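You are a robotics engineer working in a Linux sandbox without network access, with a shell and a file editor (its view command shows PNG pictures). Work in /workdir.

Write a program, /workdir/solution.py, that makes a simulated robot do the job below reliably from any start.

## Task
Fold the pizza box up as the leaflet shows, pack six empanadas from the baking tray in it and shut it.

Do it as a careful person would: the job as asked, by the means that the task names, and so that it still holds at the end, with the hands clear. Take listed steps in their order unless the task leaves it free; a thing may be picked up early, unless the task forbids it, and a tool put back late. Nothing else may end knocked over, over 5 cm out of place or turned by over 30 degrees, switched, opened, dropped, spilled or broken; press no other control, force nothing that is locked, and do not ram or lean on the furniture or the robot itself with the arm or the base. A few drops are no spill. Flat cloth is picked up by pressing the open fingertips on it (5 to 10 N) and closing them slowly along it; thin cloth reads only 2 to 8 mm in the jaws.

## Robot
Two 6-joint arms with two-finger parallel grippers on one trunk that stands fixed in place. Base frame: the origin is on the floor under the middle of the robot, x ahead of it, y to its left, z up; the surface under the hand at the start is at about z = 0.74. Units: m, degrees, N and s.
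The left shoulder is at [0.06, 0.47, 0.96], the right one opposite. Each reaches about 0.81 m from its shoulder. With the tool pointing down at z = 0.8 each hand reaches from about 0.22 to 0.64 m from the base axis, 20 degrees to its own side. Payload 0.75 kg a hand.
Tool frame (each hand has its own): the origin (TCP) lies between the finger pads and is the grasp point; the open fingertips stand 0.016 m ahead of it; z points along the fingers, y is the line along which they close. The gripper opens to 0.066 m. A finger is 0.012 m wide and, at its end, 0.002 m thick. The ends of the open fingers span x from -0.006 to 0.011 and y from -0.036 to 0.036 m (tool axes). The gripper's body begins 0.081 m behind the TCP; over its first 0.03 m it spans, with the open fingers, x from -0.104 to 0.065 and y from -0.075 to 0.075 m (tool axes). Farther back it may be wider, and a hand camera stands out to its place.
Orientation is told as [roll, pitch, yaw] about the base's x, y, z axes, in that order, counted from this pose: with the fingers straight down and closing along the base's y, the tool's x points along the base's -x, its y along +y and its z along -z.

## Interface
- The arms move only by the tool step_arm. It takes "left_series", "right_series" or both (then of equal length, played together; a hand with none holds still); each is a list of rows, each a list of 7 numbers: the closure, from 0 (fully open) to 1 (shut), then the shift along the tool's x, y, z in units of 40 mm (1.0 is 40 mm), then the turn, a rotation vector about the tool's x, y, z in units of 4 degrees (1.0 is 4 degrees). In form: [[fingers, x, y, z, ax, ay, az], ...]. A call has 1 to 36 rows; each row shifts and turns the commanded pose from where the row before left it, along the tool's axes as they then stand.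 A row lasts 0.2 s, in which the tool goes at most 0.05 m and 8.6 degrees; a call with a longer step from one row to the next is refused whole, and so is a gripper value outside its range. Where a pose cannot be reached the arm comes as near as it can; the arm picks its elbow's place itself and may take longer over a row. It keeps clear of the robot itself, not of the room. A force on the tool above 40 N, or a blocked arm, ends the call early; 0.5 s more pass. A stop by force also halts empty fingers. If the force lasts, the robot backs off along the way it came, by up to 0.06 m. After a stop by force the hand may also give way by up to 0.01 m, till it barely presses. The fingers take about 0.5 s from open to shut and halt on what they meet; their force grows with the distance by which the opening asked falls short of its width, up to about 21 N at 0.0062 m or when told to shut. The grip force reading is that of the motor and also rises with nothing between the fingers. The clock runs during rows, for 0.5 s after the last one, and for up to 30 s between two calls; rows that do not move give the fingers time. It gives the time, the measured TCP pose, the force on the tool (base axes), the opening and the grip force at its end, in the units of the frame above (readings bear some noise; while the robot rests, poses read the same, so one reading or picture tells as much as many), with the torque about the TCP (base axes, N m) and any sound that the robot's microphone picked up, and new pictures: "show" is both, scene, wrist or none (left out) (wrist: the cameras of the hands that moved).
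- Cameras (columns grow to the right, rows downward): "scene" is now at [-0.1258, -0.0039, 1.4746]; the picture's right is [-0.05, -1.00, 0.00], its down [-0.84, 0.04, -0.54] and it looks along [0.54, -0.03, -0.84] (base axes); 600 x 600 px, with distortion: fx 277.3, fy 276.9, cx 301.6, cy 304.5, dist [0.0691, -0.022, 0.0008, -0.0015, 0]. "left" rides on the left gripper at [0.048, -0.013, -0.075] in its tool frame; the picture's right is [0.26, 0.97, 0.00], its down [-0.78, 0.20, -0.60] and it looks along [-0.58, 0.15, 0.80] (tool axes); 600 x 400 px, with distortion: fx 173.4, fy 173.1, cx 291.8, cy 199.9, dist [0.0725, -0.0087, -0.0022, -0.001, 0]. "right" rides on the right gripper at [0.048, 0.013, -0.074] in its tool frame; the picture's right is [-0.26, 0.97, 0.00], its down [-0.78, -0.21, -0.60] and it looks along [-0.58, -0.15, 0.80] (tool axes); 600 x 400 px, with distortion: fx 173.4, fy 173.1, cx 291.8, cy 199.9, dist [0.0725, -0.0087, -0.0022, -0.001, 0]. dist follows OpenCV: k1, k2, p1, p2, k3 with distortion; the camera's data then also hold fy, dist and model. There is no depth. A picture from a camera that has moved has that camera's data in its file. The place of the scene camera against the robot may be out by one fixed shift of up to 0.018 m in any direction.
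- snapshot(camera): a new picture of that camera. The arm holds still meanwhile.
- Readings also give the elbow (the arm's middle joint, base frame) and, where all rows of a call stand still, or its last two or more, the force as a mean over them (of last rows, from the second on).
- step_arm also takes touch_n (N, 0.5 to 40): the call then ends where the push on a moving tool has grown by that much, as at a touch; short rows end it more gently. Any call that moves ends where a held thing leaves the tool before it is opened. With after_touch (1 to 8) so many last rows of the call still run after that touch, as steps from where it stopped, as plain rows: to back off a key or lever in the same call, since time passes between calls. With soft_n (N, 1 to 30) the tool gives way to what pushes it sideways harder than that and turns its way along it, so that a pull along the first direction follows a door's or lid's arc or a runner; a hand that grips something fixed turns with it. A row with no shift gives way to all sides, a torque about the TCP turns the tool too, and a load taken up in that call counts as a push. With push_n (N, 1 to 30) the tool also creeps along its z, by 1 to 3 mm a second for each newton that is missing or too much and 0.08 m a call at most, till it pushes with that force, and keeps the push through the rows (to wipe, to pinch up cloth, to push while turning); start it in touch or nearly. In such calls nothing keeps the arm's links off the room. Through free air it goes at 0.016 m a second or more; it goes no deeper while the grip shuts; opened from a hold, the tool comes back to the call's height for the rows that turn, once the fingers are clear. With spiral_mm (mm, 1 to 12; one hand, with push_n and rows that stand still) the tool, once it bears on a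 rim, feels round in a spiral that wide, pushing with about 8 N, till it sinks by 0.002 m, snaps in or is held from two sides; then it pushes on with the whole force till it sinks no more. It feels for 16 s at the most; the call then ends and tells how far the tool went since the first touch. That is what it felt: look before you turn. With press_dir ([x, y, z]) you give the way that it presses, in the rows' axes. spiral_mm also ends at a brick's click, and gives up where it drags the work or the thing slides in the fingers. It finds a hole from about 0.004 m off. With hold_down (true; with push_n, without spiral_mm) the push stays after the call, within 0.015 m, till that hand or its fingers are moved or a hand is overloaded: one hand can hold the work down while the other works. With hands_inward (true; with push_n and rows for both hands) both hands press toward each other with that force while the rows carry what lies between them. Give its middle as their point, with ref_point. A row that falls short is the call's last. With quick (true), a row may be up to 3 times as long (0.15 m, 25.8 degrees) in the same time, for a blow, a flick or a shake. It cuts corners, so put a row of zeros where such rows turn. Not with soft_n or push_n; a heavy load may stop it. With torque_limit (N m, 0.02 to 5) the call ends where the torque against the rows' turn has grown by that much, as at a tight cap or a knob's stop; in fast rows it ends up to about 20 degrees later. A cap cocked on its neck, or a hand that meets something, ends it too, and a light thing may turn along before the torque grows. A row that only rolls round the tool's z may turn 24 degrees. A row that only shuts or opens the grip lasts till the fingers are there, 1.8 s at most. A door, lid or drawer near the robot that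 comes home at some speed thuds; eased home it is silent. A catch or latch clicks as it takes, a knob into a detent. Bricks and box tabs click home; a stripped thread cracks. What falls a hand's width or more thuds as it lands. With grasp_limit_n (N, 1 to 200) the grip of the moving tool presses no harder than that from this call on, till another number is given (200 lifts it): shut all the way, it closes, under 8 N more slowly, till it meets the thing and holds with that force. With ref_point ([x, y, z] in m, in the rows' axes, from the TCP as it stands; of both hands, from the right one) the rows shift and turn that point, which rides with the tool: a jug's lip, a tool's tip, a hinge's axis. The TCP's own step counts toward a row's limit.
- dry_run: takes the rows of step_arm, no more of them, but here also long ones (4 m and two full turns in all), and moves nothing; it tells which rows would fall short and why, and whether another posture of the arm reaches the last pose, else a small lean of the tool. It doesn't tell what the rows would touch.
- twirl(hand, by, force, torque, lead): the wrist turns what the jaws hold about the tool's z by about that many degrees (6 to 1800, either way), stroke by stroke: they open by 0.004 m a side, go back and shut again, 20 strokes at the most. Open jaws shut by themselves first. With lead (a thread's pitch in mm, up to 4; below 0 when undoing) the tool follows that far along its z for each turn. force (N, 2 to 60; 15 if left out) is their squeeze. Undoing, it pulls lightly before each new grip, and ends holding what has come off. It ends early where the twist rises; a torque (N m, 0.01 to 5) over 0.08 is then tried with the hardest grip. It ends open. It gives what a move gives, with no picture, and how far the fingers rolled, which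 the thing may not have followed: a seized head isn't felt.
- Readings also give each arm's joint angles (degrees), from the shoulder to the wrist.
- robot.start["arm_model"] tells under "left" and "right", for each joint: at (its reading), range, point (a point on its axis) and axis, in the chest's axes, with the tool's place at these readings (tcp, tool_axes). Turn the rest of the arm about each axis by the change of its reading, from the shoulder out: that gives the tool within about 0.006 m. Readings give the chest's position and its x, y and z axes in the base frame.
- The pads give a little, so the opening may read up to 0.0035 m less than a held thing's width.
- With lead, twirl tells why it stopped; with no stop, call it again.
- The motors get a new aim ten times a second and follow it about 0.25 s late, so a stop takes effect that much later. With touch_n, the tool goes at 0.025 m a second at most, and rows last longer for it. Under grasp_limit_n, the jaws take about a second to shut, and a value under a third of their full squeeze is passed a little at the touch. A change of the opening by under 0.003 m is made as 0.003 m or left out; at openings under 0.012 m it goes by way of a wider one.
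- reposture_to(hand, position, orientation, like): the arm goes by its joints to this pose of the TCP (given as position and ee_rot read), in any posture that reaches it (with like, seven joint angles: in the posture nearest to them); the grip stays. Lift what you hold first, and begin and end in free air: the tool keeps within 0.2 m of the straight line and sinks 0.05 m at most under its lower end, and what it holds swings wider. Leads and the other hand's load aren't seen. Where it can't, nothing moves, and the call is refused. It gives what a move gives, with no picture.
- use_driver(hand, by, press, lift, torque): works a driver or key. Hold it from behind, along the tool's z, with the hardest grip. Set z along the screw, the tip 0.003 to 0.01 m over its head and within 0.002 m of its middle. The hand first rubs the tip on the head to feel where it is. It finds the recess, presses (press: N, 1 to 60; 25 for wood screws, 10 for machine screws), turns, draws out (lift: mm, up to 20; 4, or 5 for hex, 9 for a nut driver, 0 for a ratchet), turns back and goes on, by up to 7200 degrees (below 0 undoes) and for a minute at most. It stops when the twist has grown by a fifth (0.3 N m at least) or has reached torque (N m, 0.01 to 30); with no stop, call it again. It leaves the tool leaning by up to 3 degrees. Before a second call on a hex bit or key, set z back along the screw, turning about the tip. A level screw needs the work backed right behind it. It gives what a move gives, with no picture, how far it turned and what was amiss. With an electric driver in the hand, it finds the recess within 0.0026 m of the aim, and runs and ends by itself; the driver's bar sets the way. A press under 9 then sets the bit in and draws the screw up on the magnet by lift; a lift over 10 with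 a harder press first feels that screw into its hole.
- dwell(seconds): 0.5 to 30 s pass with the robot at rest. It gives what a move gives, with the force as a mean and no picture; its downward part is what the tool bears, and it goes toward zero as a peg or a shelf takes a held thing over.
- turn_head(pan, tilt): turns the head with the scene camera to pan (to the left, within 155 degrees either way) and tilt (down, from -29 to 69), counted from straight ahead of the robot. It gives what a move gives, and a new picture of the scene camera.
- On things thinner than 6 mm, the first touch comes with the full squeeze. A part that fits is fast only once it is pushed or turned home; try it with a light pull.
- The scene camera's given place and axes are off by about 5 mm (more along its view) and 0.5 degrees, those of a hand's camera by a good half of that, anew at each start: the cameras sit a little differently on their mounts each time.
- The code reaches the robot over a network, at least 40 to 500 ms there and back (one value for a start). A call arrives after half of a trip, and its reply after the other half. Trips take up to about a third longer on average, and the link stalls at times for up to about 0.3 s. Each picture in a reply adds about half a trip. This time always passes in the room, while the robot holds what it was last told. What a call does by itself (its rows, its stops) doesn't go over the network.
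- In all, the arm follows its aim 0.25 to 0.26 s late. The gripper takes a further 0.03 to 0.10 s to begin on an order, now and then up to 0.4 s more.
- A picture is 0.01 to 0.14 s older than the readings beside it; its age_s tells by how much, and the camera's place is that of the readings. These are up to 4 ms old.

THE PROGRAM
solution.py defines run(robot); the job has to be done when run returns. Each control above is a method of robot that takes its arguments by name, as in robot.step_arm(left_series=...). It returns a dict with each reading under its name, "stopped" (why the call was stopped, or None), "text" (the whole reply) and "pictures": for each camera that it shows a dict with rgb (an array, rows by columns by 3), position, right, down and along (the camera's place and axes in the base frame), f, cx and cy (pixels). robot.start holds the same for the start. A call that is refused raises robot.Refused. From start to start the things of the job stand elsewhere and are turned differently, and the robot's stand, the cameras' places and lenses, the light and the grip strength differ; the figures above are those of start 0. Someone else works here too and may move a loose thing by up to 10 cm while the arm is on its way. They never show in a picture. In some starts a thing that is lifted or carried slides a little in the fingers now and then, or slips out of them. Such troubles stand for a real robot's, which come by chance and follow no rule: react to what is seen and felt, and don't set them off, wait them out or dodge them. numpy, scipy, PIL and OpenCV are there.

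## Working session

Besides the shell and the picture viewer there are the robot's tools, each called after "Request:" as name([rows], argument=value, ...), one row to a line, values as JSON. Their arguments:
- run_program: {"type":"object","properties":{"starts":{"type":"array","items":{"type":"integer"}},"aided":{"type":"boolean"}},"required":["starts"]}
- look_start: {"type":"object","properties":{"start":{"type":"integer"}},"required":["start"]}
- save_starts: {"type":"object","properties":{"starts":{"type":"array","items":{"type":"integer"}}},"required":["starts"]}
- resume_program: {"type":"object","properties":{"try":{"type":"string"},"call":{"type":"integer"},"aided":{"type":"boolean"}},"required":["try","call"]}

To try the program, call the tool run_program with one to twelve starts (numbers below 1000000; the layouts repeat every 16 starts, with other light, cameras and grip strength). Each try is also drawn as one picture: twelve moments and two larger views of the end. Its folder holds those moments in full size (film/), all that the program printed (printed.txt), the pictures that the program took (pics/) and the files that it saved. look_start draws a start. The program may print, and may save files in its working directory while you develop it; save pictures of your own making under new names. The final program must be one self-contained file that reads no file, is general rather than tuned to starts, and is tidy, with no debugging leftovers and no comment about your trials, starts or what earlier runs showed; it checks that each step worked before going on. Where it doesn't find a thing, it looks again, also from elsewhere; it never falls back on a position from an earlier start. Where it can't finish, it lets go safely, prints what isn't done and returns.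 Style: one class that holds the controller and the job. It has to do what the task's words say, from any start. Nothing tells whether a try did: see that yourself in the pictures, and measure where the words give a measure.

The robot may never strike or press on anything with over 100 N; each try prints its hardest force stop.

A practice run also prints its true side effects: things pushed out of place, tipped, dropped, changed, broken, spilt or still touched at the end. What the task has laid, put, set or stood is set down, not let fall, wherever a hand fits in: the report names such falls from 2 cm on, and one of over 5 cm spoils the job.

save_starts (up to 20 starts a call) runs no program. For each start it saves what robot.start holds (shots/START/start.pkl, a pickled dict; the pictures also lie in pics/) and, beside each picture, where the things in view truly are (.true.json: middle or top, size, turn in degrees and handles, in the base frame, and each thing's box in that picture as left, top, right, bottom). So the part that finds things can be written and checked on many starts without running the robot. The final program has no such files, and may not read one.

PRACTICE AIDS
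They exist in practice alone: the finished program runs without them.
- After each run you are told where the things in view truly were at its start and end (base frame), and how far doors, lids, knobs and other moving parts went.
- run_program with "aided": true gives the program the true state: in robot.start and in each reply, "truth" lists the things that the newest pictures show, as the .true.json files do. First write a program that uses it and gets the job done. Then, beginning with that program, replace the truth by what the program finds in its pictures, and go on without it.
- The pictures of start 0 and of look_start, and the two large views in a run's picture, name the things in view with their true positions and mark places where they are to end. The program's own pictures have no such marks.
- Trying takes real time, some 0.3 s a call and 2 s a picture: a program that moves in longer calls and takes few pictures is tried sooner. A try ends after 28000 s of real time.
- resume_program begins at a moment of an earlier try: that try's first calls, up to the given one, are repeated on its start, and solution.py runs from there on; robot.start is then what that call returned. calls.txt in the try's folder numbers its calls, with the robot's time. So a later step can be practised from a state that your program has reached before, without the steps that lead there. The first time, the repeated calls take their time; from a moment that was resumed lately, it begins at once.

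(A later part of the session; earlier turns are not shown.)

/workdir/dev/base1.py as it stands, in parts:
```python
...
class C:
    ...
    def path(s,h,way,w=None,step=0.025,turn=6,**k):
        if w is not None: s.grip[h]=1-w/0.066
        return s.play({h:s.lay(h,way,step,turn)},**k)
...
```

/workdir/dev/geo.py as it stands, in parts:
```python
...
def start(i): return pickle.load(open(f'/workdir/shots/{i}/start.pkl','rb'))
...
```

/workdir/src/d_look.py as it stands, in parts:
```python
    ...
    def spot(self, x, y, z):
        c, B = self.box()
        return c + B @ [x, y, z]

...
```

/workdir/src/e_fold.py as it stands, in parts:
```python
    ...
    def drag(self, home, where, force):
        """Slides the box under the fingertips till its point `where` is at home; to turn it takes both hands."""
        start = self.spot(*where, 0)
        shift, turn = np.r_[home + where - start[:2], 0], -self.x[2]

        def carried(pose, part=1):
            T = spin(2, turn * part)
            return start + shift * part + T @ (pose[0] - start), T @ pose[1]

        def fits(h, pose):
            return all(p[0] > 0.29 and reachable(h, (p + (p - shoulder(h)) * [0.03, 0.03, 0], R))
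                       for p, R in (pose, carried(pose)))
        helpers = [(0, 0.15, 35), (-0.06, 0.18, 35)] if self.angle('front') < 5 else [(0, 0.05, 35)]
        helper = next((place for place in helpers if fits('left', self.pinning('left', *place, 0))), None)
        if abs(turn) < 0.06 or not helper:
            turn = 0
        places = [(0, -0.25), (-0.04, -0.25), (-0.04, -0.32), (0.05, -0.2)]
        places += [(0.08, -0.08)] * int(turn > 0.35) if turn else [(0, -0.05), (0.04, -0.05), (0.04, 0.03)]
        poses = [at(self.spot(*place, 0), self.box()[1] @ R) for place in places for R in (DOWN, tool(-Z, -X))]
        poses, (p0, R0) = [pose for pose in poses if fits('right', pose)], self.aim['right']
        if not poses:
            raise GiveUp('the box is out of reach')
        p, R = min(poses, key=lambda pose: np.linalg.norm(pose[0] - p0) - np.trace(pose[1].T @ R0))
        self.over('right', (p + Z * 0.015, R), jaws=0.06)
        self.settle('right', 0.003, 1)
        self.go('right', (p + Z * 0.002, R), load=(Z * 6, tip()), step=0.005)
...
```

```bash
cd /workdir; cat src/h_pack.py src/h_room.py src/i_job.py src/z_run.py
```

```text
    # ---- the empanadas
    def stock(self, h, name):
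        """The empanadas in sight outside the box, those astray in it, and how many cover a part of its floor."""
        (c, B), mask = self.box(), crust(self.view(name), self.x)
        seen = [(e, ((e[0] - c) @ B)[:2]) for e in pastries(mask) if np.linalg.norm((e[0] - shoulder(h))[:2]) < 0.72]
        outside = [e for e, p in seen if max(abs(p)) > 0.105]
        astray = [e for e, p in seen if max(abs(p) + 0.03 * abs(np.cross(Z, e[1]) @ B)[:2]) < 0.1
                  and all(np.linalg.norm(p - slot[:2]) > 0.025 for slot in SLOTS if slot not in self.slots)]
        dough = (np.argwhere(mask) * CELL + AREA[:, 0] - c[:2]) @ B[:2, :2]
        return outside, astray, lambda middle, half: (abs(dough - middle) < half).all(1).sum() * CELL ** 2 / 0.00207

    def take(self, h, place, along, width, lean, misses):
        """Grips an empanada softly across its width; gives the tool point that stands for its foot, or None."""
        t = np.array([0, 0, 0.012])

        def pose(z):
            u = along if along @ (place - shoulder(h)) > 0 else -along
            outward = u * np.sign(np.cross(Z, u) @ (place - shoulder(h)))
            poses = [at(place + Z * (self.x[3] + 0.0095 + np.sin(np.radians([a, b])) @ [0.007, 0.026]),
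                        rot(outward, b) @ rot(np.cross(u, Z), a) @ tool(-Z, np.cross(Z, u)), t)
                     for b in (0, 4, 8, 12) for a in (lean, lean - 10, lean + 12, lean + 24)]
            p, R = next((p for p in poses if all(reachable(h, (p[0] + Z * k, p[1])) for k in (0, 0.12))), poses[0])
            return p + Z * z, R
        for k in range(5):
            self.over(h, pose(0.07), 0.87, WIDE)
            near = [e for e in pastries(crust(self.view(h), self.x)) if np.linalg.norm(e[0] - place) < 0.04]
            if not near:
                return None
            old, (place, along, width) = place, min(near, key=lambda e: np.linalg.norm(e[0] - place))
            if k and np.linalg.norm(place - old) < 0.005:
                break
        self.spotted(place, along)
        # One that has fallen may stand on its edge or lie against the tray's rim, and is taken higher up.
        on_edge = width < 0.029
        jaws, up = (0.05, 0.01) if on_edge and misses % 3 < 2 else (0.058, 0.005 * (misses % 3 == 2))
        if np.linalg.norm(place - self.spot(0, 0, 0)) < 0.11:
            jaws = 0.05
        self.note('W%.0f' % (width * 1000))
        self.go(h, pose(0.035), jaws=jaws)
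        self.settle(h, tries=2)
        self.go(h, pose(up), step=0.012)
        self.settle(h, tries=1)
        self.grip(h, 0, grasp_limit_n=4)
        self.show('got', h)
        foot = (place + Z * (self.x[3] + 0.004) - self.pose(h)[0]) @ self.pose(h)[1]
        if (0.016 if on_edge else 0.028) < self.width(h) < 0.047:
            self.taken = h, pose(up)
        else:
            self.grip(h, max(jaws, self.width(h) + 0.005))
        self.rise(h, 0.83)
        return foot if self.jaws[h] < 0.015 < self.width(h) else None

    def put(self, h, foot, x, y, lean):
        """Sets the held empanada down in the box, lengthwise; tells whether it was still in the fingers."""
        def pose(z):
            u = self.box()[1] @ -Y
            return at(self.spot(x, y, z + CARD), rot(np.cross(u, Z), lean) @ tool(-Z, np.cross(Z, u)), foot)
        self.hover(h, lambda: pose(0.07), z=0.83, jaws=None)
        if self.width(h) < 0.015:
            return False
        self.go(h, pose(0.02))
        self.settle(h, tries=1)
        self.go(h, pose(0), step=0.008)
        self.settle(h, tries=1)
        self.show('set', h)
        self.grip(h, min(WIDE, self.width(h) + 0.013))
        self.taken = None
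        self.rise(h, 0.84)
        return True

    # ---- making room
    def find(self, name):
        """Where the tray or the leaflet stands, seen with both hands out of the way."""
        for h in SIDE:
            self.park(h)
        return sight(self.view('scene'), self.x, name)

    def slide_tray(self, place, goal, force):
        """Draws the tray along under the shut fingers, set down where it is bare."""
        h, shift = 'left', np.r_[(goal - place)[:2], 0]
        bare = cv2.distanceTransform(1 - crust(self.view('scene'), self.x), cv2.DIST_L2, 5) * CELL
        offsets = [spin(2, place[2]) @ [a, b, 0] for a in np.arange(-0.06, 0.061, 0.005) for b in (-0.005, 0, 0.005)]
        P = max((np.r_[place[:2], TABLE + self.x[3] + 0.004] + d for d in offsets),
                key=lambda p: min(bare[tuple(((p[:2] - AREA[:, 0]) / CELL).astype(int))], 0.03)
                - 0.05 * np.linalg.norm(p[:2] - place[:2]))
        R = leaning(h, max(P, P + shift, key=lambda p: np.linalg.norm(p - shoulder(h))))
        self.over(h, at(P - R[:, 2] * 0.05, R), 0.88, 0)
        self.settle(h, tries=2)
        self.go(h, at(P, R), load=(Z * 4, tip()), step=0.006)
        P = self.point(h, tip())
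        self.go(h, at(P, R), load=(Z * force, tip()), rows=3)
        self.show('tray', h)
        self.go(h, at(P + shift, R), load=(Z * force - unit(shift) * 4, tip()), step=0.006)
        self.show('slid', h)
        P = self.point(h, tip())
        self.go(h, at(P, R), rows=3)
        self.go(h, at(P - R[:, 2] * 0.05, R), step=0.012)

    def slide_leaflet(self, place, goal, force):
        """Pinches the leaflet's sheet at its right edge and draws it along."""
        h = 'right'

        def pose(part, off, slope):
            x, y, turn = place + (goal - place) * part
            B = spin(2, turn) @ SHEET
            z = B @ rot(X, -slope) @ Y
            return np.array([x, y, TABLE]) + B @ [0, -0.195, 0.13] - z * off, tool(z, B @ X)
        ways = [[pose(0, 0.13, a), pose(0, 0, a), pose(1, 0, a), pose(1, 0.1, a)] for a in (20, 10, 28)]
        way = next((way for way in ways if all(reachable(h, p) for p in way)), None)
        if not way:
            raise GiveUp('the leaflet is out of reach')
        self.over(h, way[0], 0.9, WIDE)
        self.go(h, way[1], step=0.012)
        self.settle(h, tries=1)
        self.grip(h, 0, grasp_limit_n=2 * force)
        self.show('leaflet', h)
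        self.go(h, way[2], step=0.008)
        self.settle(h, 0.003, 1)
        self.show('slid', h)
        self.grip(h, 0.05, grasp_limit_n=200)
        self.go(h, way[3], step=0.012)

    def slide(self, name, goal):
        for force in (12, 14, 17, 20, 20):
            place = self.find(name)
            self.note('%s %s' % (name, place))
            if place is None:
                raise GiveUp(f'the {name} is not in sight')
            if np.linalg.norm((goal - place)[:2]) < 0.018 and (name == 'tray' or abs(goal[2] - place[2]) < 0.1):
                return
            (self.slide_tray if name == 'tray' else self.slide_leaflet)(place, goal, force)
        raise GiveUp(f'the {name} does not slide into place')

    def make_room(self):
        """Slides the leaflet back and the tray to the left if they stand where the blank has to lie."""
        for name in ('leaflet', 'tray'):
            place = self.places[name] if name in self.places else self.find(name)
            if place is None:
                continue
            if name == 'leaflet':
                shift = spin(2, place[2]) @ X * max(0, *(-before(place, p) / SHEET[0, 0] for p in ROOM))
            else:
                shift = Y * next(d for d in np.arange(0, 1, 0.005) if not on_tray(place + Y * d, ROOM))
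            if np.linalg.norm(shift) > 0.04:
                self.places[name] = place
                self.slide(name, place + shift)
        if abs(self.x[2]) > 0.35:
            self.look()
            self.bring(0.41, -0.15)
            self.survey()

    def put_back(self):
        """Pushes the shut box out of the tray's place, and slides back what was moved aside."""
        h, n = 'left', self.box()[1] @ Y
        pose = lambda y, z: at(self.spot(0, y, z), tool(-Z * 0.866 - n * 0.5, np.cross(n, Z)))
        for _ in range(3 * ('tray' in self.places)):
            front = np.array([self.spot(x, 0.125, 0) for x in np.linspace(-0.12, 0.12, 9)])
            way = next(d for d in np.arange(0, 1, 0.005) if not on_tray(self.places['tray'], front - n * d))
            if not way:
                break
            self.hover(h, lambda: pose(0.135, 0.11), z=0.88)
            self.go(h, pose(0.135, 0.025))
            self.go(h, pose(0.095 - way, 0.025), step=0.006)
            self.go(h, pose(0.125 - way, 0.025), pose(0.135 - way, 0.11))
            self.x[:2] -= n[:2] * (way + 0.015)
            self.look(h)
        for name, place in reversed(self.places.items()):
            self.slide(name, place)
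        for hand in SIDE:
            self.park(hand)

    # ---- the job
    def side_walls(self):
        self.crease(('side', -1), 0, 87, (0.412, -0.175))
        self.crease(('side', 1), 0, 87, (0.4, -0.175))

    def front_edge(self):
        self.crease('top', -0.02, 9, (0.37, -0.18))
        self.bring(0.378, -0.113)

    def front_ears(self):
        self.front_edge()
        for s in (1, -1):
            stood = self.x[ANGLE['side', s]]
            self.clamp('right', s)
            self.sweep('left', ('front ear', s), 88)
            self.release('right')
            self.x[ANGLE['side', s]] = stood

    def steady_front(self, guesses=()):
        self.park('left')
        if guesses:
            self.rise('right')
            self.look('right', guesses=guesses)
        self.bring(0.375, -0.115)
        self.hold('right', -0.02, -0.015, 32)
        self.hover('left', lambda: at(self.front(-0.085, 0.095), self.hinge('front', 0)[4](-25)), guesses)

    def raise_front(self):
        for attempt in range(4):
            if attempt:
                self.park('left')
                self.x[[ANGLE['top'], ANGLE['inner']]] = 0
                self.front_edge()
            self.steady_front()
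            self.scoop('left')
            self.look('left', guesses=self.expect('front', 39, 0, 54))
            if self.angle('front') > 20:
                return
        raise GiveUp('the front does not come up')

    def lock_front(self):
        names = 'front', 'top', 'inner'
        states = [dict(zip(names, s)) for s in [(90, 80, 100), (54, 55, 60), (54, 55, 44), (54, 55, 28), (54, 35, 10),
                                                (54, 20, 35), (54, 10, 5), (42, 55, 44), (42, 35, 10), (42, 5, 8)]]
        for attempt in range(4):
            if attempt or not self.load['right'][0].any():
                self.steady_front(states)
            if self.angle('front') < 80:
                self.clicks = 0
            if not self.stand('left', 'right'):
                continue
            doubled = self.roll('left', 'right')
            self.park('right')
            self.x[[ANGLE[k] for k in names]] = np.radians(list(states[0 if doubled else 2].values()))
            self.look('left', guesses=states if doubled else states[1:])
            for k, x in enumerate((0, 0, 0.055, -0.055, 0)):
                if self.angle('front') > 80 and (k == 0 or self.clicks < 2):
                    if k:
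                        self.coax('left', x)
                        self.look('left', guesses=states)
                    self.seat('left', x)
                    self.look('left', guesses=states)
            if self.angle('front') > 80 and self.clicks >= 2:
                for name in names + (('side', 1), ('side', -1), ('front ear', 1), ('front ear', -1)):
                    self.x[ANGLE[name]] = np.radians(90)
                return
        raise GiveUp('the front wall does not lock')

    def back_ears(self):
        self.bring(0.375, -0.115)
        self.hold('left', 0, 0.05, 30)
        for s in (1, -1):
            self.sweep('right', ('back ear', s), 90)
        self.park('left')

    def lid_flaps(self):
        self.crease(('wing', -1), -0.27, 88, (0.395, -0.05))
        self.crease(('wing', 1), -0.25, 88, (0.385, -0.04))
        self.crease('flap', 0, 58, (0.365, -0.04))

    def back_wall(self):
        states = [dict(back=back, lid=lid)
                  for back, lid in ((30, 0), (20, 0), (15, 8), (8, 16), (0, 22), (9, 0), (0, 0))]
        for attempt in range(3):
            if attempt and self.angle('back') + self.angle('lid') < 8:
                self.x[[ANGLE['back'], ANGLE['lid']]] = 0
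                self.back_ears()
                self.lid_flaps()
            if self.angle('back') + self.angle('lid') < 8:
                self.bring(0.355, -0.015)
                self.rise('right', 0.88)
                self.go('right', nearest('right', (self.aim['right'][0] - Y * 0.1, self.aim['right'][1])))
            self.hold('left', 0, -0.01, 30)
            self.hoist('right')
            self.rise('left')
            self.x[ANGLE['back']] *= 0.7
            self.look('right', guesses=states)
            if self.angle('back') > 9 and self.angle('back') + self.angle('lid') > 12:
                self.park('right')
                return
        raise GiveUp('the lid does not come up')

    def pack(self):
        h, missed = 'left', []
        misses = lambda e: sum(np.linalg.norm(e[0] - p) < 0.02 for p in missed)
        for attempt in range(20):
            self.park(h)
            self.look()
            outside, astray, cover = self.stock(h, 'scene')
            self.note('stock %d/%d/%.1f' % (len(outside), len(astray), cover((0, 0), 0.1)))
            # One that has slipped into the box is taken up again and laid in its place.
            astray = [e for e in astray if missed and len(outside) < len(self.slots) and misses(e) < 2]
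            if astray:
                outside = astray
            elif cover((0, 0), 0.1) > (4.5 if not self.slots else 5.3 if not outside else 5.9):
                return
            if not outside and self.slots:
                x, y = ((0, 0.2), (0.05, 0.32), (-0.03, 0.1))[attempt % 3]
                self.over(h, nearest(h, at(self.spot(x, y, 0.18), DOWN)))
                outside = self.stock(h, h)[0]
            if not outside or not self.slots:
                self.robot.turn_head(pan=(20, -15, 0)[attempt % 3], tilt=55)
                continue
            slot = min(self.slots, key=lambda s: max(cover(s[:2], (0.016, 0.028)), 0.15))
            pick = min(outside, key=lambda e: np.linalg.norm(e[0] - shoulder(h)) + misses(e))
            foot = self.take(h, *pick, slot[2], misses(pick))
            if foot is not None and self.put(h, foot, *slot):
                self.slots.remove(slot)
            else:
                missed.append(pick[0])
        raise GiveUp('not all six are in the box')

    def shut(self):
        names = 'back', 'lid', 'flap'
        states = [dict(zip(names, s)) for s in [(90, 90, 90), (88, 80, 80), (88, 68, 65), (90, 57, 60), (88, 48, 60),
                                                (75, 55, 60), (60, 48, 60), (50, 40, 60), (35, 25, 60), (18, 0, 60),
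                                                (5, 20, 60)]]

        def inspect(*expected):
            self.x[[ANGLE[k] for k in names]] = np.radians(expected)
            self.hover('left', lambda: at(self.front(-0.06, 0.15), self.hinge('front', 0)[4](-25)), states, 0.9)
            return self.angle('back') + self.angle('lid')
        for _ in range(3):
            self.swing('right', 'left')
            if inspect(90, 57, 60) > 130 and self.angle('back') > 76:
                self.tuck('left', 'right')
            else:
                p, R = self.aim['right']
                self.go('right', (p - self.box()[1] @ Y * 0.22 + Z * 0.02, R), step=0.012)
                self.park('right')
            done = any(inspect(*expected) > 174 and self.share > share
                       for expected, share in (((90, 90, 90), 0.62), ((52, 45, 60), 0.55)))
            self.park('left')
            if done:
                return
        raise GiveUp('the lid does not stay shut')

    def steps(self):
        return [('find the blank', self.survey), ('make room', self.make_room), ('fold the side walls up', self.side_walls),
                ('fold the front ears in', self.front_ears), ('fold the front wall up', self.raise_front),
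                ('lock the inner wall', self.lock_front), ('fold the back ears in', self.back_ears),
                ('fold the wings and the flap up', self.lid_flaps), ('fold the back wall up', self.back_wall),
                ('pack the empanadas', self.pack), ('shut the lid', self.shut), ('put things back', self.put_back)]

    def let_go(self):
        """Sets down what is held and takes both hands clear."""
        for h in SIDE:
            try:
                if self.taken and self.taken[0] == h and self.width(h) > 0.015 > self.jaws[h]:
                    self.over(h, self.taken[1], 0.87)
                self.go(h, self.aim[h], rows=2)
                self.grip(h, min(WIDE, self.width(h) + 0.014), grasp_limit_n=200)
                self.park(h)
            except (GiveUp, self.robot.Refused):
                self.reposture(h, np.array([0.33, -0.53 * SIDE[h], 1.0]), DOWN)
        self.taken = None

    def work(self):
        """Takes the steps in their order; after a setback it lets go and takes that step up again."""
        steps, setbacks = self.steps(), 0
        while steps and setbacks < 6:
            what, step = steps[0]
            try:
                step()
            except (GiveUp, self.robot.Refused, ValueError, TypeError) as trouble:
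                print(f'Could not {what}: {trouble}.')
                self.let_go()
                setbacks += 1
            else:
                print(f'Done at {self.now["time"]:.0f} s: {what}.')
                steps.pop(0)
        if steps:
            print('Not done: ' + ', '.join(what for what, _ in steps) + '.')


def run(robot):
    Job(robot).work()
```

```bash
cd /workdir; cat src/f_walls.py src/g_lid.py; cat dev/mock.py dev/dbg.py dev/t.py
```

```text
    # ---- the walls: one hand holds the box, the other folds
    def pinning(self, h, x, y, lean, z):
        return at(self.spot(x, y, z), rot(X, SIDE[h] * lean) @ self.box()[1] @ DOWN)

    def hold(self, h, x, y, lean):
        self.hover(h, lambda: self.pinning(h, x, y, lean, 0.08))
        self.pin_box(h, x, y, lean)

    def pin_box(self, h, x, y, lean):
        """Presses the box on the table with the shut fingers, leaning away from the other hand."""
        self.over(h, self.pinning(h, x, y, lean, 0.02), jaws=0)
        self.settle(h, tries=1)
        self.go(h, self.pinning(h, x, y, lean, 0.003), load=(Z * 4, tip()), step=0.006)
        P = self.point(h, tip())
        P[2] -= 2 * np.clip(P[2] - self.spot(x, y, 0.005)[2], 0, 0.007)
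        self.go(h, at(P, self.aim[h][1]), load=(Z * 15, tip()), rows=3)
        self.show('hold', h)

    def clamp(self, h, s):
        """Takes a side wall between the fingers and presses the box down."""
        pose = lambda z: at(self.spot(s * 0.1085, -0.085, z), tool(-Z, -self.box()[1] @ X))
        for _ in range(3):
            self.hover(h, lambda: pose(0.08))
            self.go(h, pose(0.063), jaws=0.044)
            self.settle(h, tries=1)
            self.go(h, pose(0.018))
            self.settle(h, tries=1)
            self.grip(h, 0)
            self.go(h, self.aim[h], load=(Z * 8, tip()), rows=2)
            self.show('clamp', h)
            if 0.0004 < self.width(h) < 0.008:
                self.x[ANGLE['side', s]] = np.radians(89)
                return
            self.release(h)
        raise GiveUp('a side wall cannot be gripped')

    def release(self, h):
        self.go(h, self.aim[h], rows=2)
        self.grip(h, 0.03)
        self.rise(h)

    def sweep(self, h, name, want):
        """Turns an ear inward with the shut fingers until it stays at about that angle."""
        s, end, t = name[1], 1 if name[0] == 'front ear' else -1, np.array([0.0025, 0, -0.004])

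        def pose(angle, z=0.049):
            arm = lambda a: rot(Z, a) @ [0.011, 0.036, 0] + [0.1065, 0.1085, 0]
            far = max((self.spot(*arm(a) * [s, end, 0]) for a in (-66, -30, 30, 90, 160)),
                      key=lambda p: np.linalg.norm(p - shoulder(h)))
            return at(self.spot(*arm(angle) * [s, end, 0] + Z * z), leaning(h, far, 8), t)
        guesses, top, held = self.expect(name, self.angle(name), -45, 100), 12 + want / 0.59, self.spot(0, 0, 0)
        for _ in range(4):
            self.hover(h, lambda: pose(40, 0.12), guesses)
            start = self.angle(name)
            if np.linalg.norm(self.spot(0, 0, 0) - held) > 0.02:
                raise GiveUp('the box slides from under the hand')
            if start > want - 5:
                return
            first = -66 if start < 45 else min(start, 60) - 40
            self.go(h, pose(first, 0.09), jaws=0)
            self.go(h, pose(first))
            self.settle(h, tries=1)
            self.go(h, *[pose(a) for a in np.r_[np.arange(first + 12, top, 12), top]])
            self.settle(h, tries=1)
            self.probe(h, name)
            self.go(h, *[pose(a) for a in np.arange(top - 20, 60, -20)], pose(60), pose(55, 0.09))
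            guesses, top = self.expect(name, want, -45, 100), min(top + 7, 174)
        raise GiveUp(f'an ear does not stay in: {name}')

    def front(self, dy, z, angle=0, r=0, x=-0.02):
        """A place dy inside the front crease and z above it, and from there r along a panel at that angle."""
        a = np.radians(angle)
        return self.spot(x, 0.111 - dy + r * np.cos(a), CARD / 2 + z + r * np.sin(a))

    def scoop(self, h):
        """Slides a finger under the raised front edge and swings the whole front up."""
        _, n, _, side, lean = self.hinge('front', 0)
        outer, E = tip(-side, WIDE), self.front(-0.112, 0, x=0.02)
        self.over(h, at(E + Z * 0.012, lean(-40), outer), jaws=WIDE)
        self.settle(h, tries=2)
        self.go(h, at(E - Z * 0.001, lean(-40), outer), load=(Z * 2, outer), step=0.004)
        E[2] = self.point(h, outer)[2] + 0.002
        self.go(h, at(E, lean(-40), outer), rows=2)
        self.go(h, at(E - n * 0.02, lean(-40), outer), step=0.003)
        self.show('under', h, -side)
        for part in np.split(np.arange(4.0, 92, 5), 3):
            self.go(h, *[at(self.front(0, 0, a - 1.3, 0.086, 0.02), lean(a / 6 - 40), outer) for a in part],
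                    load=(rot(np.cross(n, Z), part[-1] - 90) @ n * 2, outer), step=0.008)
        self.probe(h, 'front')
        p, R = self.aim[h]
        self.go(h, (p + n * 0.03, R), (p + n * 0.07 + Z * 0.02, R), (p + n * 0.07 + Z * 0.04, R))

    def stand(self, h, other):
        """Pushes the front wall upright and turns what rises above it inward; tells whether nothing stopped that."""
        _, n, _, side, lean = self.hinge('front', 0)
        inner, outer, fold = tip(side, WIDE), tip(-side, WIDE), self.angle('top') + self.angle('inner')
        if fold > 60:
            self.over(h, at(self.front(-0.055, 0.025), lean(-40), outer), 0.88, WIDE)
            self.settle(h, tries=1)
            return self.go(h, at(self.front(-0.003, 0.028), lean(-40), outer), step=0.005, load=(n * 3, outer))
        angles = np.linspace(min(60, self.angle('front')) - 12, 90, 6)
        widths, radii = np.interp(angles, [35, 75], [0.012, WIDE]), np.interp(angles, [60, 90], [0.088, 0.068])
        poses = [at(self.front(0, 0, a - 3, r), lean(-30), tip(side, w)) for a, r, w in zip(angles, radii, widths)]
        self.over(h, (poses[0][0] + n * 0.02, poses[0][1]), 0.88, widths[0])
        self.go(h, *poses, jaws=widths, step=0.01, load=(n * 3, inner))
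        self.settle(h, tries=2)
        self.show('stand', h, side)
        # Only a push close above the wall makes the wall top's crease give before the inner wall's does.
        felt = np.linalg.norm(self.force(other))
        spare = np.clip(31 - felt, -3, 9)
        for a, r, force in ((100, 0.017, 16), (115, 0.017, 21), (130, 0.019, 20), (145, 0.025, 14), (160, 0.036, 7)):
            push = rot(np.cross(n, Z), a - 90) @ n * force
            pose = at(self.front(0, 0.049, a, r) + unit(push) * 0.0035, lean(-32), inner)
            hold = Z * (15 + spare * force / 20) - n * max(0, push @ n - 15)
            if not self.play({h: self.lay(h, [pose], load=(push, inner), rows=4),
                              other: self.lay(other, [self.aim[other]], load=(hold, tip()), rows=4)}):
                return False
            self.probe(h, 'front', 'top', 'inner')
            self.note('o%.0f' % np.linalg.norm(self.force(other)))
            self.show('push', h, side)
            before, felt = felt, np.linalg.norm(self.force(other))
            spare -= np.clip(felt - 34, 0, 4)
            if before > 36 and felt < 15:
                return False
        return True

    def wrap(self, h, path):
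        """Leads the inner fingertip along a path (mm inward, mm up, lean, force), the outer one backing the front wall.

        Tells whether the card has let it get there."""
        _, n, _, side, lean = self.hinge('front', 0)
        for dy, z, a, force in path:
            w, P = (dy / 1000 + CARD / 2) / np.cos(np.radians(a)), self.front(dy / 1000, z / 1000)
            self.press(h, at(P, lean(a), tip(side, w)), jaws=[w - 0.001], rows=4, load=(Z * force + n, tip(side, w)))
            self.note('%d,%d:w%.0f/F%.0f/z%.0f' % (dy, z, (self.width(h) - w) * 1000, self.force(h)[2], (self.point(h, tip(side, self.width(h))) - P)[2] * 1000))
        self.probe(h, 'top', 'inner', ('side', 1), ('side', -1), ('front ear', 1), ('front ear', -1))
        return self.point(h, tip(side, self.width(h)))[2] < P[2] + 0.008

    def roll(self, h, other):
        """Turns the inner wall down behind the front wall and squeezes the two together; tells whether it has them."""
        n, s = self.hinge('front', 0)[1], min((1, -1), key=lambda s: self.angle(('side', s)))
        for attempt in range(3):
            if self.wrap(h, [(36, 61, -38, 7), (26, 57, -38, 10), (20, 53, -38, 13), (20, 51, -38, 15),
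                             (30, 49, -30, 11), (42, 46, -22, 7), (48, 41, -12, 6)]):
                break
            # The ear of a side wall that leans outward stands proud and props the inner wall.
            self.x[[ANGLE[k] for k in ('front', 'top', 'inner')]] = np.radians([91, 66, 14])
            (self.release if attempt else self.rise)(other)
            self.clamp(other, s * (-1) ** attempt)
            self.wrap(h, [(44, 50, -25, 4)])
        else:
            self.rise(h)
            self.release(other)
            return False
        self.wrap(h, [(46, 31, -5, 6), (42, 23, 0, 7), (36, 17, 0, 9), (31, 11, 0, 12), (29, 3, 0, 14)])
        p, R = self.aim[h]
        self.go(h, (p, R), rows=3, load=(Z * 2, tip()))
        for w in (0.024, 0.018, 0.012, 0.006, 0.002, 0.002):
            shift = n * (0.03 - np.clip(self.width(h), 0.009, w + 0.008)) / 2
            self.press(h, (p + shift, R), jaws=[w], rows=5, load=(Z, tip()))
        self.show('squeezed', h)
        doubled = 0.006 < self.width(h) < 0.012
        if doubled:
            p = at(np.r_[self.point(h, tip())[:2], self.front(0, 0.002)[2]], R)[0]
            for force in (22, 14):
                self.go(h, (p, R), load=(Z * force, tip()), rows=3)
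            self.show('down', h)
            for w in (0.005, 0.008, 0.011, 0.014, 0.018):
                self.press(h, (p, R), jaws=[w], load=(Z * 14, tip()), rows=5)
        self.grip(h, 0.03)
        self.rise(h)
        (self.release if attempt else self.rise)(other)
        return doubled

    def coax(self, h, x):
        """Strokes down the doubled wall with a light grip, so that tabs standing beside their slots drop in."""
        leans = [rot(self.box()[1] @ Y, a) @ self.hinge('front', 0)[4](0) for a in (0, -8, -16)]
        R = next((R for R in leans if reachable(h, at(self.spot(x + 0.008, 0.1, 0.068), R))), leans[-1])
        pose = lambda z: at(self.spot(x, 0.107, z), R)
        self.over(h, pose(0.068), jaws=0.04)
        self.settle(h, tries=2)
        self.go(h, pose(0.032))
        self.grip(h, 0, grasp_limit_n=7)
        self.show('light', h)
        self.probe(h, 'top', 'inner')
        self.press(h, pose(0.004), step=0.003, load=(Z * 10, tip()))
        self.show('stroked', h)
        self.probe(h, 'top', 'inner')
        for w in (0.008, 0.011, 0.014, 0.018):
            self.press(h, pose(0.004), jaws=[w], load=(Z * 8, tip()), rows=5)
        self.grip(h, 0.03, grasp_limit_n=200)
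        self.probe(h, 'top', 'inner')
        self.rise(h)

    def seat(self, h, x):
        """Presses on the front wall's top, so that the inner wall's tabs go home."""
        leans = [rot(X, SIDE[h] * a) @ tool(-Z, self.box()[1] @ X) for a in (0, 6, 12, 18)]
        R = next((R for R in leans if reachable(h, at(self.spot(x + 0.008, 0.1, 0.068), R))), leans[-1])
        pose = lambda z: at(self.spot(x, 0.1065, z), R)
        self.over(h, pose(0.068), jaws=0.05)
        self.settle(h, tries=2)
        self.go(h, pose(0.053), load=(Z * 5, tip()), step=0.005)
        P = self.point(h, tip())
        for force in (12, 20, 28):
            self.go(h, at(P - Z * 0.001, self.aim[h][1]), load=(Z * force, tip()), rows=3)
        self.show('seat', h)
        self.probe(h, 'top', 'inner')
        self.rise(h)

    # ---- the lid
    def on_lid(self, back, lid, r, up=0.0):
        """A place on the lid's middle line, r from its crease and up from it on the inside."""
        p = rot(-X, back) @ (rot(-X, lid) @ [0, -r, up] - Y * 0.0505)
        return self.spot(*p + [0, -0.112, CARD / 2])

    def hoist(self, h):
        """Takes the lid by its flap and raises it, so that the back wall is creased and the lid stays off the table."""
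        n = self.hinge('flap', 0)[1]

        def pose(angle, lid, off=0.0):
            R = rot(np.cross(self.box()[1] @ -Y, Z), angle + max(62, self.angle('flap')) - 90)
            return at(self.on_lid(angle - lid, lid, 0.2095) + R @ Z * (0.018 + off),
                      R @ rot(n, np.interp(angle, [45, 75], [0, 18])) @ self.hinge('flap', 0)[4](0))
        now = lambda off=0.0: pose(self.angle('back') + self.angle('lid'), self.angle('lid'), off)
        self.hover(h, lambda: now(0.07))
        self.go(h, now(0.04), jaws=0.04)
        self.settle(h, tries=2)
        self.go(h, now())
        self.settle(h, tries=1)
        self.grip(h, 0)
        self.show('flap', h)
        if self.width(h) > 0.0004:
            # A pull along the lid keeps its crease from giving in place of the back wall's.
            start, lid = self.angle('back') + self.angle('lid'), self.angle('lid')
            for part in np.split(np.linspace(start + 5, 80, 18), 3):
                pull = rot(np.cross(n, Z), part[-1]) @ -n * np.interp(part[-1], [25, 55], [1, 4])
                path = [pose(a, np.interp(a - start, [0, 30], [lid, 13])) for a in part]
                self.go(h, *path, step=0.012, load=(pull, tip()))
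                self.probe(h, 'back', 'lid', 'flap')
                self.show('hoist', h)
            self.go(h, *[pose(a, 0) for a in np.arange(70, 23, -4)], step=0.012)
            self.x[[ANGLE['back'], ANGLE['lid']]] = np.radians([26, 0])
        self.grip(h, 0.04)
        self.go(h, now(0.07))

    def swing(self, h, stop):
        """Carries the lid over on the back of one hand's shut fingers, while the other keeps the box from sliding."""
        brace = lambda y, z: at(self.spot(0, y, z), tool(-Z - self.box()[1] @ Y, self.box()[1] @ Y))
        self.hover(stop, lambda: brace(0.126, 0.11), z=0.88)
        self.go(stop, brace(0.126, 0.03), jaws=0, grasp_limit_n=200)
        self.settle(stop, tries=1)
        self.go(stop, brace(0.116, 0.03))
        R, back, lid = self.hinge('flap', 0)[4](-45), self.angle('back'), self.angle('lid')
        if back + lid > 70:
            # Once both creases are soft, only a push low on the lid stands the back wall up.
            start = self.on_lid(back, lid, 0.015) - self.box()[1] @ Y * 0.08
            path = [(a, lid, 0.015) for a in np.linspace(back - 10, 90, 8)]
            path += [(90, lid + (60 - lid) * f, 0.015 + 0.085 * f) for f in np.linspace(0.1, 1, 8)]
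        else:
            start = self.on_lid(0, 0, 0.26, 0.03)
            angles = np.r_[np.linspace(back + lid - 3, 125, 29), np.linspace(129, 150, 7)]
            lids = np.maximum(np.clip(0.2 * angles, lid, max(lid, 12)), angles - 90)
            path = zip(angles - lids, lids, np.interp(angles, [110, 140], [0.188, 0.1]))
        self.over(h, at(start, R), 0.95, 0)
        path = [at(self.on_lid(*place, -0.003), R) for place in path]
        self.go(h, path[0])
        self.go(h, *path[1:], step=0.012)
        self.show('swung', h)
        self.probe(stop, 'back', 'lid', 'flap', ('wing', 1), ('wing', -1))
        (p, R), n = self.aim[stop], self.box()[1] @ Y
        self.go(stop, (p + n * 0.04 + Z * 0.01, R), (p + n * 0.08 + Z * 0.12, R))

    def pinch(self, h, lid, ahead, under, load):
        """Holds the lid down with one fingertip and sets the other so many mm ahead of its end and under its plane."""
        _, _, _, side, lean = self.hinge('front', 0)
        top = self.on_lid(90, lid, 0.185, -0.002)
        gap = self.on_lid(90, lid, 0.2095 + ahead / 1000, under / 1000) - top
        w = np.linalg.norm(gap)
        self.press(h, at(top, lean(np.degrees(np.arcsin(gap[2] / w))), tip(side, w)), jaws=[min(w, WIDE)],
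                   step=0.004, rows=3, load=(load, tip(-side, w)))
        self.note('%d:z%.0f' % (lid, (self.point(h, tip(side, self.width(h))) - top)[2] * 1000))
        self.probe(h, 'back', 'lid', 'flap')

    def tuck(self, h, other):
        """Lowers the lid and bends its flap in behind the front wall, while the other hand backs the box."""
        _, n, _, side, lean = self.hinge('front', 0)
        inner, start = tip(side, WIDE), min(52, self.angle('back') + self.angle('lid') - 94)
        pose = lambda lid, a, up=0.0: at(self.on_lid(90, lid, 0.185, -0.002) + Z * up, lean(a), inner)
        p, R = pose(start, -8, 0.03)
        self.go(h, (p + n * 0.08 + Z * 0.01, R), (p, R), jaws=WIDE)
        self.settle(h, tries=1)
        self.go(h, *[pose(lid, -5) for lid in np.linspace(start + 3, 64, 3)], step=0.008)
        (p, R), Q, T = self.aim[other], self.spot(0, -0.126, 0.02), tool(-Z * 0.866 + n * 0.5, np.cross(n, Z))
        self.go(other, (p - R[:, 2] * 0.04, R), at(Q - n * 0.03 + Z * 0.1, T), at(Q - n * 0.02, T),
                at(Q + n * 0.004, T), jaws=0.05)
        # The fingertip slides up the flap toward its crease, which keeps the lid against the other finger.
        for lid, ahead, under, force in ((64, 31, 31, 0), (65, 19, 32, 1), (68, 6, 28, 3), (72, -3, 26, 3),
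                                         (76, -5, 25, 3), (80, -4, 25, 3), (82, -2, 21, 3), (84, 0, 17, 3),
                                         (86, 14, 11.5, 0), (87, 37.5, 9, 0)):
            self.pinch(h, lid, ahead, under, n * force + Z * 2.5 * (lid > 79))
        self.go(h, pose(89, -12), jaws=[WIDE], step=0.004, load=(Z * 6, inner))
        self.probe(h, 'back', 'lid', 'flap')
        p, R = self.aim[other]
        self.go(other, (p - n * 0.03, R), (p - n * 0.14 + Z * 0.02, R))
        self.park(other)
        p, R = self.aim[h]
        self.go(h, (p + Z * 0.02, R), step=0.004)
        self.go(h, (p + Z * 0.07 + n * 0.03, R), (p + Z * 0.14 + n * 0.08, R))
import glob,sys,pickle,traceback,os
exec(''.join(open(f).read() for f in sorted(glob.glob('/workdir/src/[a-y]_*.py'))))
class Refused(Exception): pass
class Mock:
    Refused=Refused
    def __init__(s,st):
        s.start=pickle.load(open(f'/workdir/shots/{st}/start.pkl','rb')); s.now=dict(s.start); s.rows=0; s.calls=0; s.bad={}
        s.p={h:(np.array(s.now[h+'_position']),Rot.from_euler('xyz',s.now[h+'_ee_rot'],degrees=True).as_matrix()@DOWN) for h in SIDE}
    def out(s):
        for h in SIDE:
            q=ik(h,*s.p[h]); p,R=s.p[h] if q is None else fk(h,q+yielding(h,q))
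            low=min((p+R@tip(k,s.now[h+'_opening']))[2] for k in(1,-1)); p=p+Z*max(0,TABLE+0.002-low)
            s.now[h+'_position']=p; s.now[h+'_ee_rot']=Rot.from_matrix(R@DOWN).as_euler('xyz',degrees=True)
        s.now['stopped']=None; s.now['text']=''; return dict(s.now)
    def flag(s,what):
        st=[f.name for f in traceback.extract_stack() if f.name not in('<module>','step_arm','play','go','flag','<lambda>')]
        s.bad.setdefault('>'.join(st)+' '+what[0],what[1:])
    def step_arm(s,**k):
        s.calls+=1
        for h in SIDE:
            for r in k.get(h+'_series',[]):
                p,R=s.p[h]; r=np.array(r); assert np.linalg.norm(r[1:4])*0.04<=0.05 and np.linalg.norm(r[4:])*4<=8.6
                s.p[h]=p+R@r[1:4]*0.04,R@Rot.from_rotvec(np.radians(r[4:]*4)).as_matrix(); s.rows+=1
                s.now[h+'_opening']=max((1-r[0])*WIDE,s.floor())
                if not reachable(h,s.p[h]): q=ik(h,*s.p[h]); s.flag((h+' reach',s.p[h][0].round(3),None if q is None else np.degrees(q).round()))
                p,R=s.p[h]; pts=np.array([(0,y,0.016) for y in(-0.035,0.035)]+[(x,y,z) for x,y in((-0.104,0),(0.065,0),(0,0.075),(0,-0.075),(0.03,0.06),(0.03,-0.06),(-0.03,0.06),(-0.03,-0.06)) for z in(-0.081,-0.11)]+[(x,y,z) for x,y in((.04,0),(-.04,0),(0,.04),(0,-.04)) for z in(-0.16,-0.2)])@R.T+p
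                if ((pts[:,0]<0.19)&(pts[:,2]<0.835)).any(): s.flag((h+' deck',p.round(3)))
                L=W['leaflet']; loc=(pts-np.r_[L[:2],TABLE])@spin(2,L[2])@SHEET
                if 'slide_leaflet' in [f.name for f in traceback.extract_stack()]:
                    if s.now[h+'_opening']<0.01: loc=loc[:0]
                    else: loc=np.where((abs(loc[:,0])<0.012)[:,None],loc,9)
                if ((abs(loc[:,1])<0.215)&(loc[:,2]<0.325)&(loc[:,0]>-0.015)&(loc[:,0]<0.05)).any(): s.flag((h+' leaflet',p.round(3),loc[:,0].max().round(3)))
                if on_tray(W['tray'],pts[2:][pts[2:,2]<0.785]): s.flag((h+' tray',p.round(3)))
                body=lambda h:s.p[h][0]-s.p[h][1][:,2]*0.11
                d=np.linalg.norm(body('left')-body('right'))
                if d<0.17: s.flag(('near',round(d,3)))
        return s.out()
    def floor(s):
        names=[f.name for f in traceback.extract_stack()]
        return 0.008 if 'roll' in names else 0.035 if {'take','put'}&set(names) else 0.002
    def reposture_to(s,hand,position,orientation,like):
        s.p[hand]=np.array(position),Rot.from_euler('xyz',orientation,degrees=True).as_matrix()@DOWN; return s.out()
    def turn_head(s,**k): pass
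    def dwell(s,**k): return s.out()
class M(Job):
    def note(s,*a): pass
    show=probe=trail=spotted=note
    def look(s,*h,guesses=()): s.n+=1+len(h); s.share=0.7; return True
    def view(s,name): s.n+=1; return name
    def anchor(s,cov): return cov
    def slide_tray(s,a,b,f): Job.slide_tray(s,a,b,f); W['tray']=b; print('tray',b.round(3))
    def slide_leaflet(s,a,b,f):
        grip=s.grip
        def g(h,w,**k):
            if w>0.01: W['leaflet']=b
            return grip(h,w,**k)
        s.grip=g; Job.slide_leaflet(s,a,b,f); del s.grip; print('leaflet',b.round(3))
    def coax(s,h,x): Job.coax(s,h,x); s.clicks+=0.5
    def stock(s,h,n):
        o,a,c=Job.stock(s,h,n); return o,a,lambda m,half: len(GONE) if half==0.1 else 0
    def lift(s,*a,**k): Job.lift(s,*a,**k); return 56
def sight(view,x,name): return W[name].copy()
def match(views,x,cov,guesses=()): VN[views[0]]=VN.get(views[0],0)+1; return x,cov,0.7
def crust(view,x): return np.zeros((400,700),np.uint8)
def pastries(mask):
    T=json.load(open(f'/workdir/shots/{ST}/pics/000_scene.true.json'))['things']
    E=[(np.r_[t['centre'][:2]+(W['tray']-W0['tray'])[:2],TABLE],rot(Z,t['yaw'])@X,0.036) for t in T if t['name']=='empanada']
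    return [e for i,e in enumerate(E) if i not in GONE]
import json
for ST in map(int,sys.argv[1:]):
    VN={}; T=[t for g in glob.glob(f'/workdir/shots/{ST}/pics/*.true.json') for t in json.load(open(g))['things']]; tr=[t for t in T if t['name']=='baking tray']; bx=[t for t in T if t['name']=='pizza box'][0]
    W0=dict(tray=np.r_[tr[0]['centre'][:2],np.radians(tr[0]['yaw']+90)] if tr else np.array([0.557,0.095,0.82]) if ST==1 else np.array([0.45,0.3,0]),leaflet=np.array([0.499,-0.356,-0.768]) if ST==1 else np.array([bx['centre'][0]+0.235,-0.15,-0.12])); W=dict(W0)
    r=Mock(ST); j=M(r); j.n=0; GONE=set(); j.x[:3]=(0.304,-0.234,-0.785) if ST%16==1 else (*bx['centre'][:2],0)
    def put(*a):
        ok=Job.put(j,*a); return ok
    take=j.take
    def take2(h,place,*a):
        f=take(h,place,*a); T=json.load(open(f'/workdir/shots/{ST}/pics/000_scene.true.json'))['things']
        GONE.add(int(np.argmin([np.linalg.norm(t['centre'][:2]+(W['tray']-W0['tray'])[:2]-place[:2]) for t in T if t['name']=='empanada']))); return f
    j.take=take2
    for what,step in j.steps():
        try: step()
        except GiveUp as e: print(ST,'GIVEUP',what,e,[f.name+':%d'%f.lineno for f in traceback.extract_tb(e.__traceback__)][1:])
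    print(ST,'calls',r.calls,'rows',r.rows,'pics',j.n,VN)
    for k,v in r.bad.items(): print('  ',k,*v)


import pickle, json
TRUTH={'front':'front wall','top':'wall top','inner':'inner wall','back':'back wall','lid':'lid','flap':'lid flap'}
for _s,_n in ((1,'left '),(-1,'right ')):
    for _a,_b in (('side','side'),('front ear','front ear'),('back ear','back ear'),('wing','lid wing')): TRUTH[_a,_s]=_n+_b
SHORT={k:(k if isinstance(k,str) else ''.join(w[0] for w in k[0].split())+'+-'[k[1]<0]) for k in TRUTH}
_match=match; LAST={}
def match(*a,**k):
    r=_match(*a,**k); LAST['share']=r[2]; LAST['n']=LAST.get('n',0)+1; return r
class Dev(Job):
    def __init__(s,robot,state=None):
        Job.__init__(s,robot); s.seen={}; s.looks=[]; s.count={}; s.buf=[]; s.gauge=np.zeros(2); s.states={}; s.logf=open('log.txt','w'); s.calls=0
        if state:
            s.casts={k:[0.0]*5 for k in MOUNT}
            for k,v in state.items(): setattr(s,k,np.array(v) if isinstance(v,list) else v)
            for h in SIDE: s.resync(h)
            for h in SIDE: s.reposture(h,s.pose(h)[0]+Z*0.003,s.pose(h)[1])
    def log(s,*a): print(*a,file=s.logf,flush=True)
    def note(s,t): s.buf.append(t)
    def mark(s,name):
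        s.states[name]=dict(time=s.now['time'],x=s.x.tolist(),gauge=s.gauge.tolist(),casts={k:[float(c) for c in v] for k,v in s.casts.items()},**{k:np.array(getattr(s,k)).tolist() for k in ('food',) if hasattr(s,k)}); json.dump(s.states,open('states.json','w')); s.log('== %s t=%.1f'%(name,s.now['time']))
    def play(s,plans,**k):
        ok=Job.play(s,plans,**k)
        ex=[l for l in s.now['text'].split('\n') if not l.startswith(('time','left_','right_','chest','head','stops so far','left joints','right joints'))]
        if ex: s.note('>>%s'%[e[:300] if 'reach' in e else 'slip' if 'left the tool' in e else 'FORCE' if 'passed its' in e else e[:70] for e in ex])
        return ok
    def view(s,name):
        v=Job.view(s,name); s.count[name]=s.count.get(name,0)+1
        for x in s.now.get('truth',[]): s.seen[x['name']]=dict(x,t=s.now['time'])
        s.vs=getattr(s,'vs',[])[-3:]+[dict(name=name,pose=s.read(name) if name in SIDE else None,pic={k:(cv2.imencode('.png',a)[1] if k=='rgb' else a) for k,a in s.now['pictures'][name].items()},truth=s.now.get('truth'))]
        return v
    def ang(s,n): return s.seen.get('pizza box '+TRUTH[n],{'now':0})['now']
    def survey(s):
        Job.survey(s)
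        if 'pizza box' in s.seen: s.gauge=s.x[:2]-s.seen['pizza box']['centre'][:2]
        s.log('survey',(s.gauge*1000).round(1),*[np.degrees(s.x[OFFSET[h]]).round(1) for h in SIDE],*[(s.x[MOUNT[h]][:3]*1000).round(1) for h in MOUNT],round(s.x[3]*1000,1),'cast',*['%.2f'%np.median(c) for c in s.casts.values()])
    def look(s,*hands,guesses=()):
        x0=s.x.copy(); LAST['n']=0; ok=Job.look(s,*hands,guesses=guesses); moved={n for g in guesses for n in g}; b=s.seen.get('pizza box')
        with open('looks.pkl','ab') as f: pickle.dump(dict(time=s.now['time'],x0=x0,x=s.x.copy(),guesses=guesses,views=s.vs[-1-len(hands):],seen=dict(s.seen),gauge=s.gauge),f)
        s.looks.append(0)
        if s.buf: s.log('   ',' '.join(s.buf)); s.buf=[]
        an=' '.join('%s=%.0f'%(SHORT[n],s.angle(n))+('[%.0f]'%s.ang(n) if b else '') for n in ANGLE if n in (moved or {}) or b and abs(s.angle(n)-s.ang(n))>4)
        s.log('L%d t%.0f %s%.2f%s (%.0f %.0f %.1f)'%(len(s.looks)-1,s.now['time'],''.join(h[0] for h in hands),LAST['share'],'*'*(LAST['n']-1),*s.x[:2]*1000,np.degrees(s.x[2])),'e(%.0f %.0f %.0f)'%(*(s.x[:2]-s.gauge-b['centre'][:2])*1000,(np.degrees(s.x[2])-b['yaw'])%360-180) if b else '',an)
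        return ok
    def trail(s,h,a,w,P,n,side):
        T=s.point(h,tip(side,s.width(h))); s.note('%d:%.0f/%.0f/%.0f,%.0f'%(a,(s.width(h)-w)*1000,s.now[h+'_grip_force'],s.force(h)[2],np.linalg.norm(s.force(h))))
    def probe(s,h,*names):
        if not PROBE: return
        r=s.robot.snapshot(camera=h); T={x['name']:x for x in r.get('truth',[])}; b=T.get('pizza box')
        s.note('[%s %s]'%(' '.join('%.0f'%T['pizza box '+TRUTH[n]]['now'] if 'pizza box '+TRUTH[n] in T else '?' for n in names),b and '%.0f,%.0f'%tuple((b['centre'][:2]+s.gauge-s.x[:2])*1000)))
    def spotted(s,p,u):
        E=[t for t in s.now.get('truth',[]) if t['name']=='empanada']
        if E:
            e=min(E,key=lambda e:np.linalg.norm(e['centre'][:2]-p[:2])); d=(p[:2]-e['centre'][:2])*1000
            s.note('emp(%.0f %.0f) d(%.0f %.0f %.0f)'%(*p[:2]*1000,*d,(np.degrees(np.arctan2(u[1],u[0]))-e['yaw']+90)%180-90))
    def show(s,tag,h,side=0):
        t=tip(side,s.width(h)); f=lambda v:'(%s)'%' '.join('%.0f'%x for x in v); c,B=s.box()
        s.log('   ',tag,h[0],'tip',f((s.point(h,t)-c)@B*1000),'err',f((s.point(h,t)-s.aim[h][0]-s.aim[h][1]@t)*1000),'F',f(s.force(h)),'w%.1f/%.0f g%.0f'%(s.width(h)*1000,s.jaws[h]*1000,s.now[h+'_grip_force']),*s.buf); s.buf=[]
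    def steps_from(s,a,b=99):
        try:
            for i,(what,step) in list(enumerate(s.steps()))[a:b+1]:
                for k in range(2):
                    try: step(); break
                    except (GiveUp,s.robot.Refused) as e:
                        import traceback
                        s.log('GIVEUP',what,e,*[f.name for f in traceback.extract_tb(e.__traceback__)][1:]); s.let_go()
                else: return
                s.log('   ',*s.buf); s.buf=[]; s.mark(str(i))
        except Exception as e:
            import traceback; s.log('ERROR',traceback.format_exc()[-900:])
        finally: s.log('   ',*s.buf)
STATE=None; PROBE=True
def run(robot):
    s=Dev(robot)
    for h in SIDE: s.park(h)
    s.view('scene')
    def tell(tag,h):
        s.view('scene'); s.view(h); print(tag,s.point(h,tip()).round(3),s.force(h),[(n,s.seen[n]['centre'],s.seen[n]['yaw'],s.seen[n]['tilt'],s.seen[n]['t']) for n in('box leaflet','baking tray') if n in s.seen],s.buf); s.buf=[]
    h='right'; u=np.array([0.719,-0.695,0]); v=np.cross(Z,u)
    # look at the leaflet's right end
    for p,z in (((0.27,-0.58,0.86),v*0.8+u*0.3-Z*0.5),((0.33,-0.66,0.86),v*0.8+u*0.1-Z*0.5)):
        P=(np.array(p),tool(z,np.cross(Z,z)))
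        if reachable(h,P): s.over(h,P,0.95); s.view(h)
    s.go(h,(np.array([0.26,-0.52,0.93]),DOWN))
    F=np.array([0.499,-0.356,0.765]); R=tool(-Z+u*0.4,v)
    s.over(h,at(F-u*0.03,R),0.9,0)
    for d in (0.01,0.025,0.04):
        s.go(h,at(F+u*d,R),step=0.005,touch_n=12); tell('leaf %.3f'%d,h)
    s.go(h,at(F-u*0.03,R)); s.rise(h,0.88); s.park(h)
    h='left'; T=np.array([0.465,-0.004,0.746]); w=np.array([0.682,0.731,0]); T=T+np.cross(Z,w)*0.0; R=leaning(h,T)
    s.over(h,at(T-w*0.025,R),0.88,0)
    for d in (0.01,0.03,0.05):
        s.go(h,at(T+w*d,R),step=0.005,touch_n=12); tell('tray %.3f'%d,h)
    s.park(h); tell('end',h)
```

```bash
cd /workdir; python3 - <<'P'
import sys; sys.path.insert(0,'dev'); from sub import sub
sub('e_fold.py','''        start = self.spot(*where, 0)
        shift, turn = np.r_[home + where - start[:2], 0], -self.x[2]
''','''        start, share = self.spot(*where, 0), 0.42 / max(abs(self.x[2]), 0.42)
        shift, turn = np.r_[home + where - start[:2], 0] * share, -self.x[2] * share
''')
sub('e_fold.py','''        if abs(turn) < 0.06 or not helper:
            turn = 0
''','''        if abs(turn) < 0.06 or not helper:
            turn = 0
''')
sub('e_fold.py','int(turn > 0.35)','int(turn > 0.3)')
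P
python3 dev/mock.py 1 0 10
```

```text
leaflet [ 0.628 -0.48  -0.768]
tray [0.557 0.22  0.82 ]
tray [0.557 0.095 0.82 ]
leaflet [ 0.499 -0.356 -0.768]
1 calls 909 rows 4467 pics 218 {'right': 18, 'left': 19, 'scene': 4}
   survey>travel left deck [0.224 0.023 0.838]
   make_room>bring>drag>pin_box left tray [0.445 0.003 0.742]
   make_room>bring>drag left reach [0.384 0.047 0.757] [-49.  39.  12. -63.  12.  34.]
   make_room>bring>drag>settle left reach [0.383 0.04  0.755] [-50.  40.  12. -71.   9.  39.]
   make_room>bring>drag>park>rise left reach [0.384 0.037 0.767] [-50.  38.  12. -68.  10.  37.]
   front_ears>sweep near 0.168
0 calls 795 rows 3436 pics 178 {'right': 10, 'left': 10, 'scene': 2}
   front_ears>sweep near 0.168
10 calls 812 rows 3471 pics 180 {'right': 10, 'left': 10, 'scene': 2}
   survey>travel left deck [0.224 0.023 0.838]
   front_ears>sweep near 0.168
```

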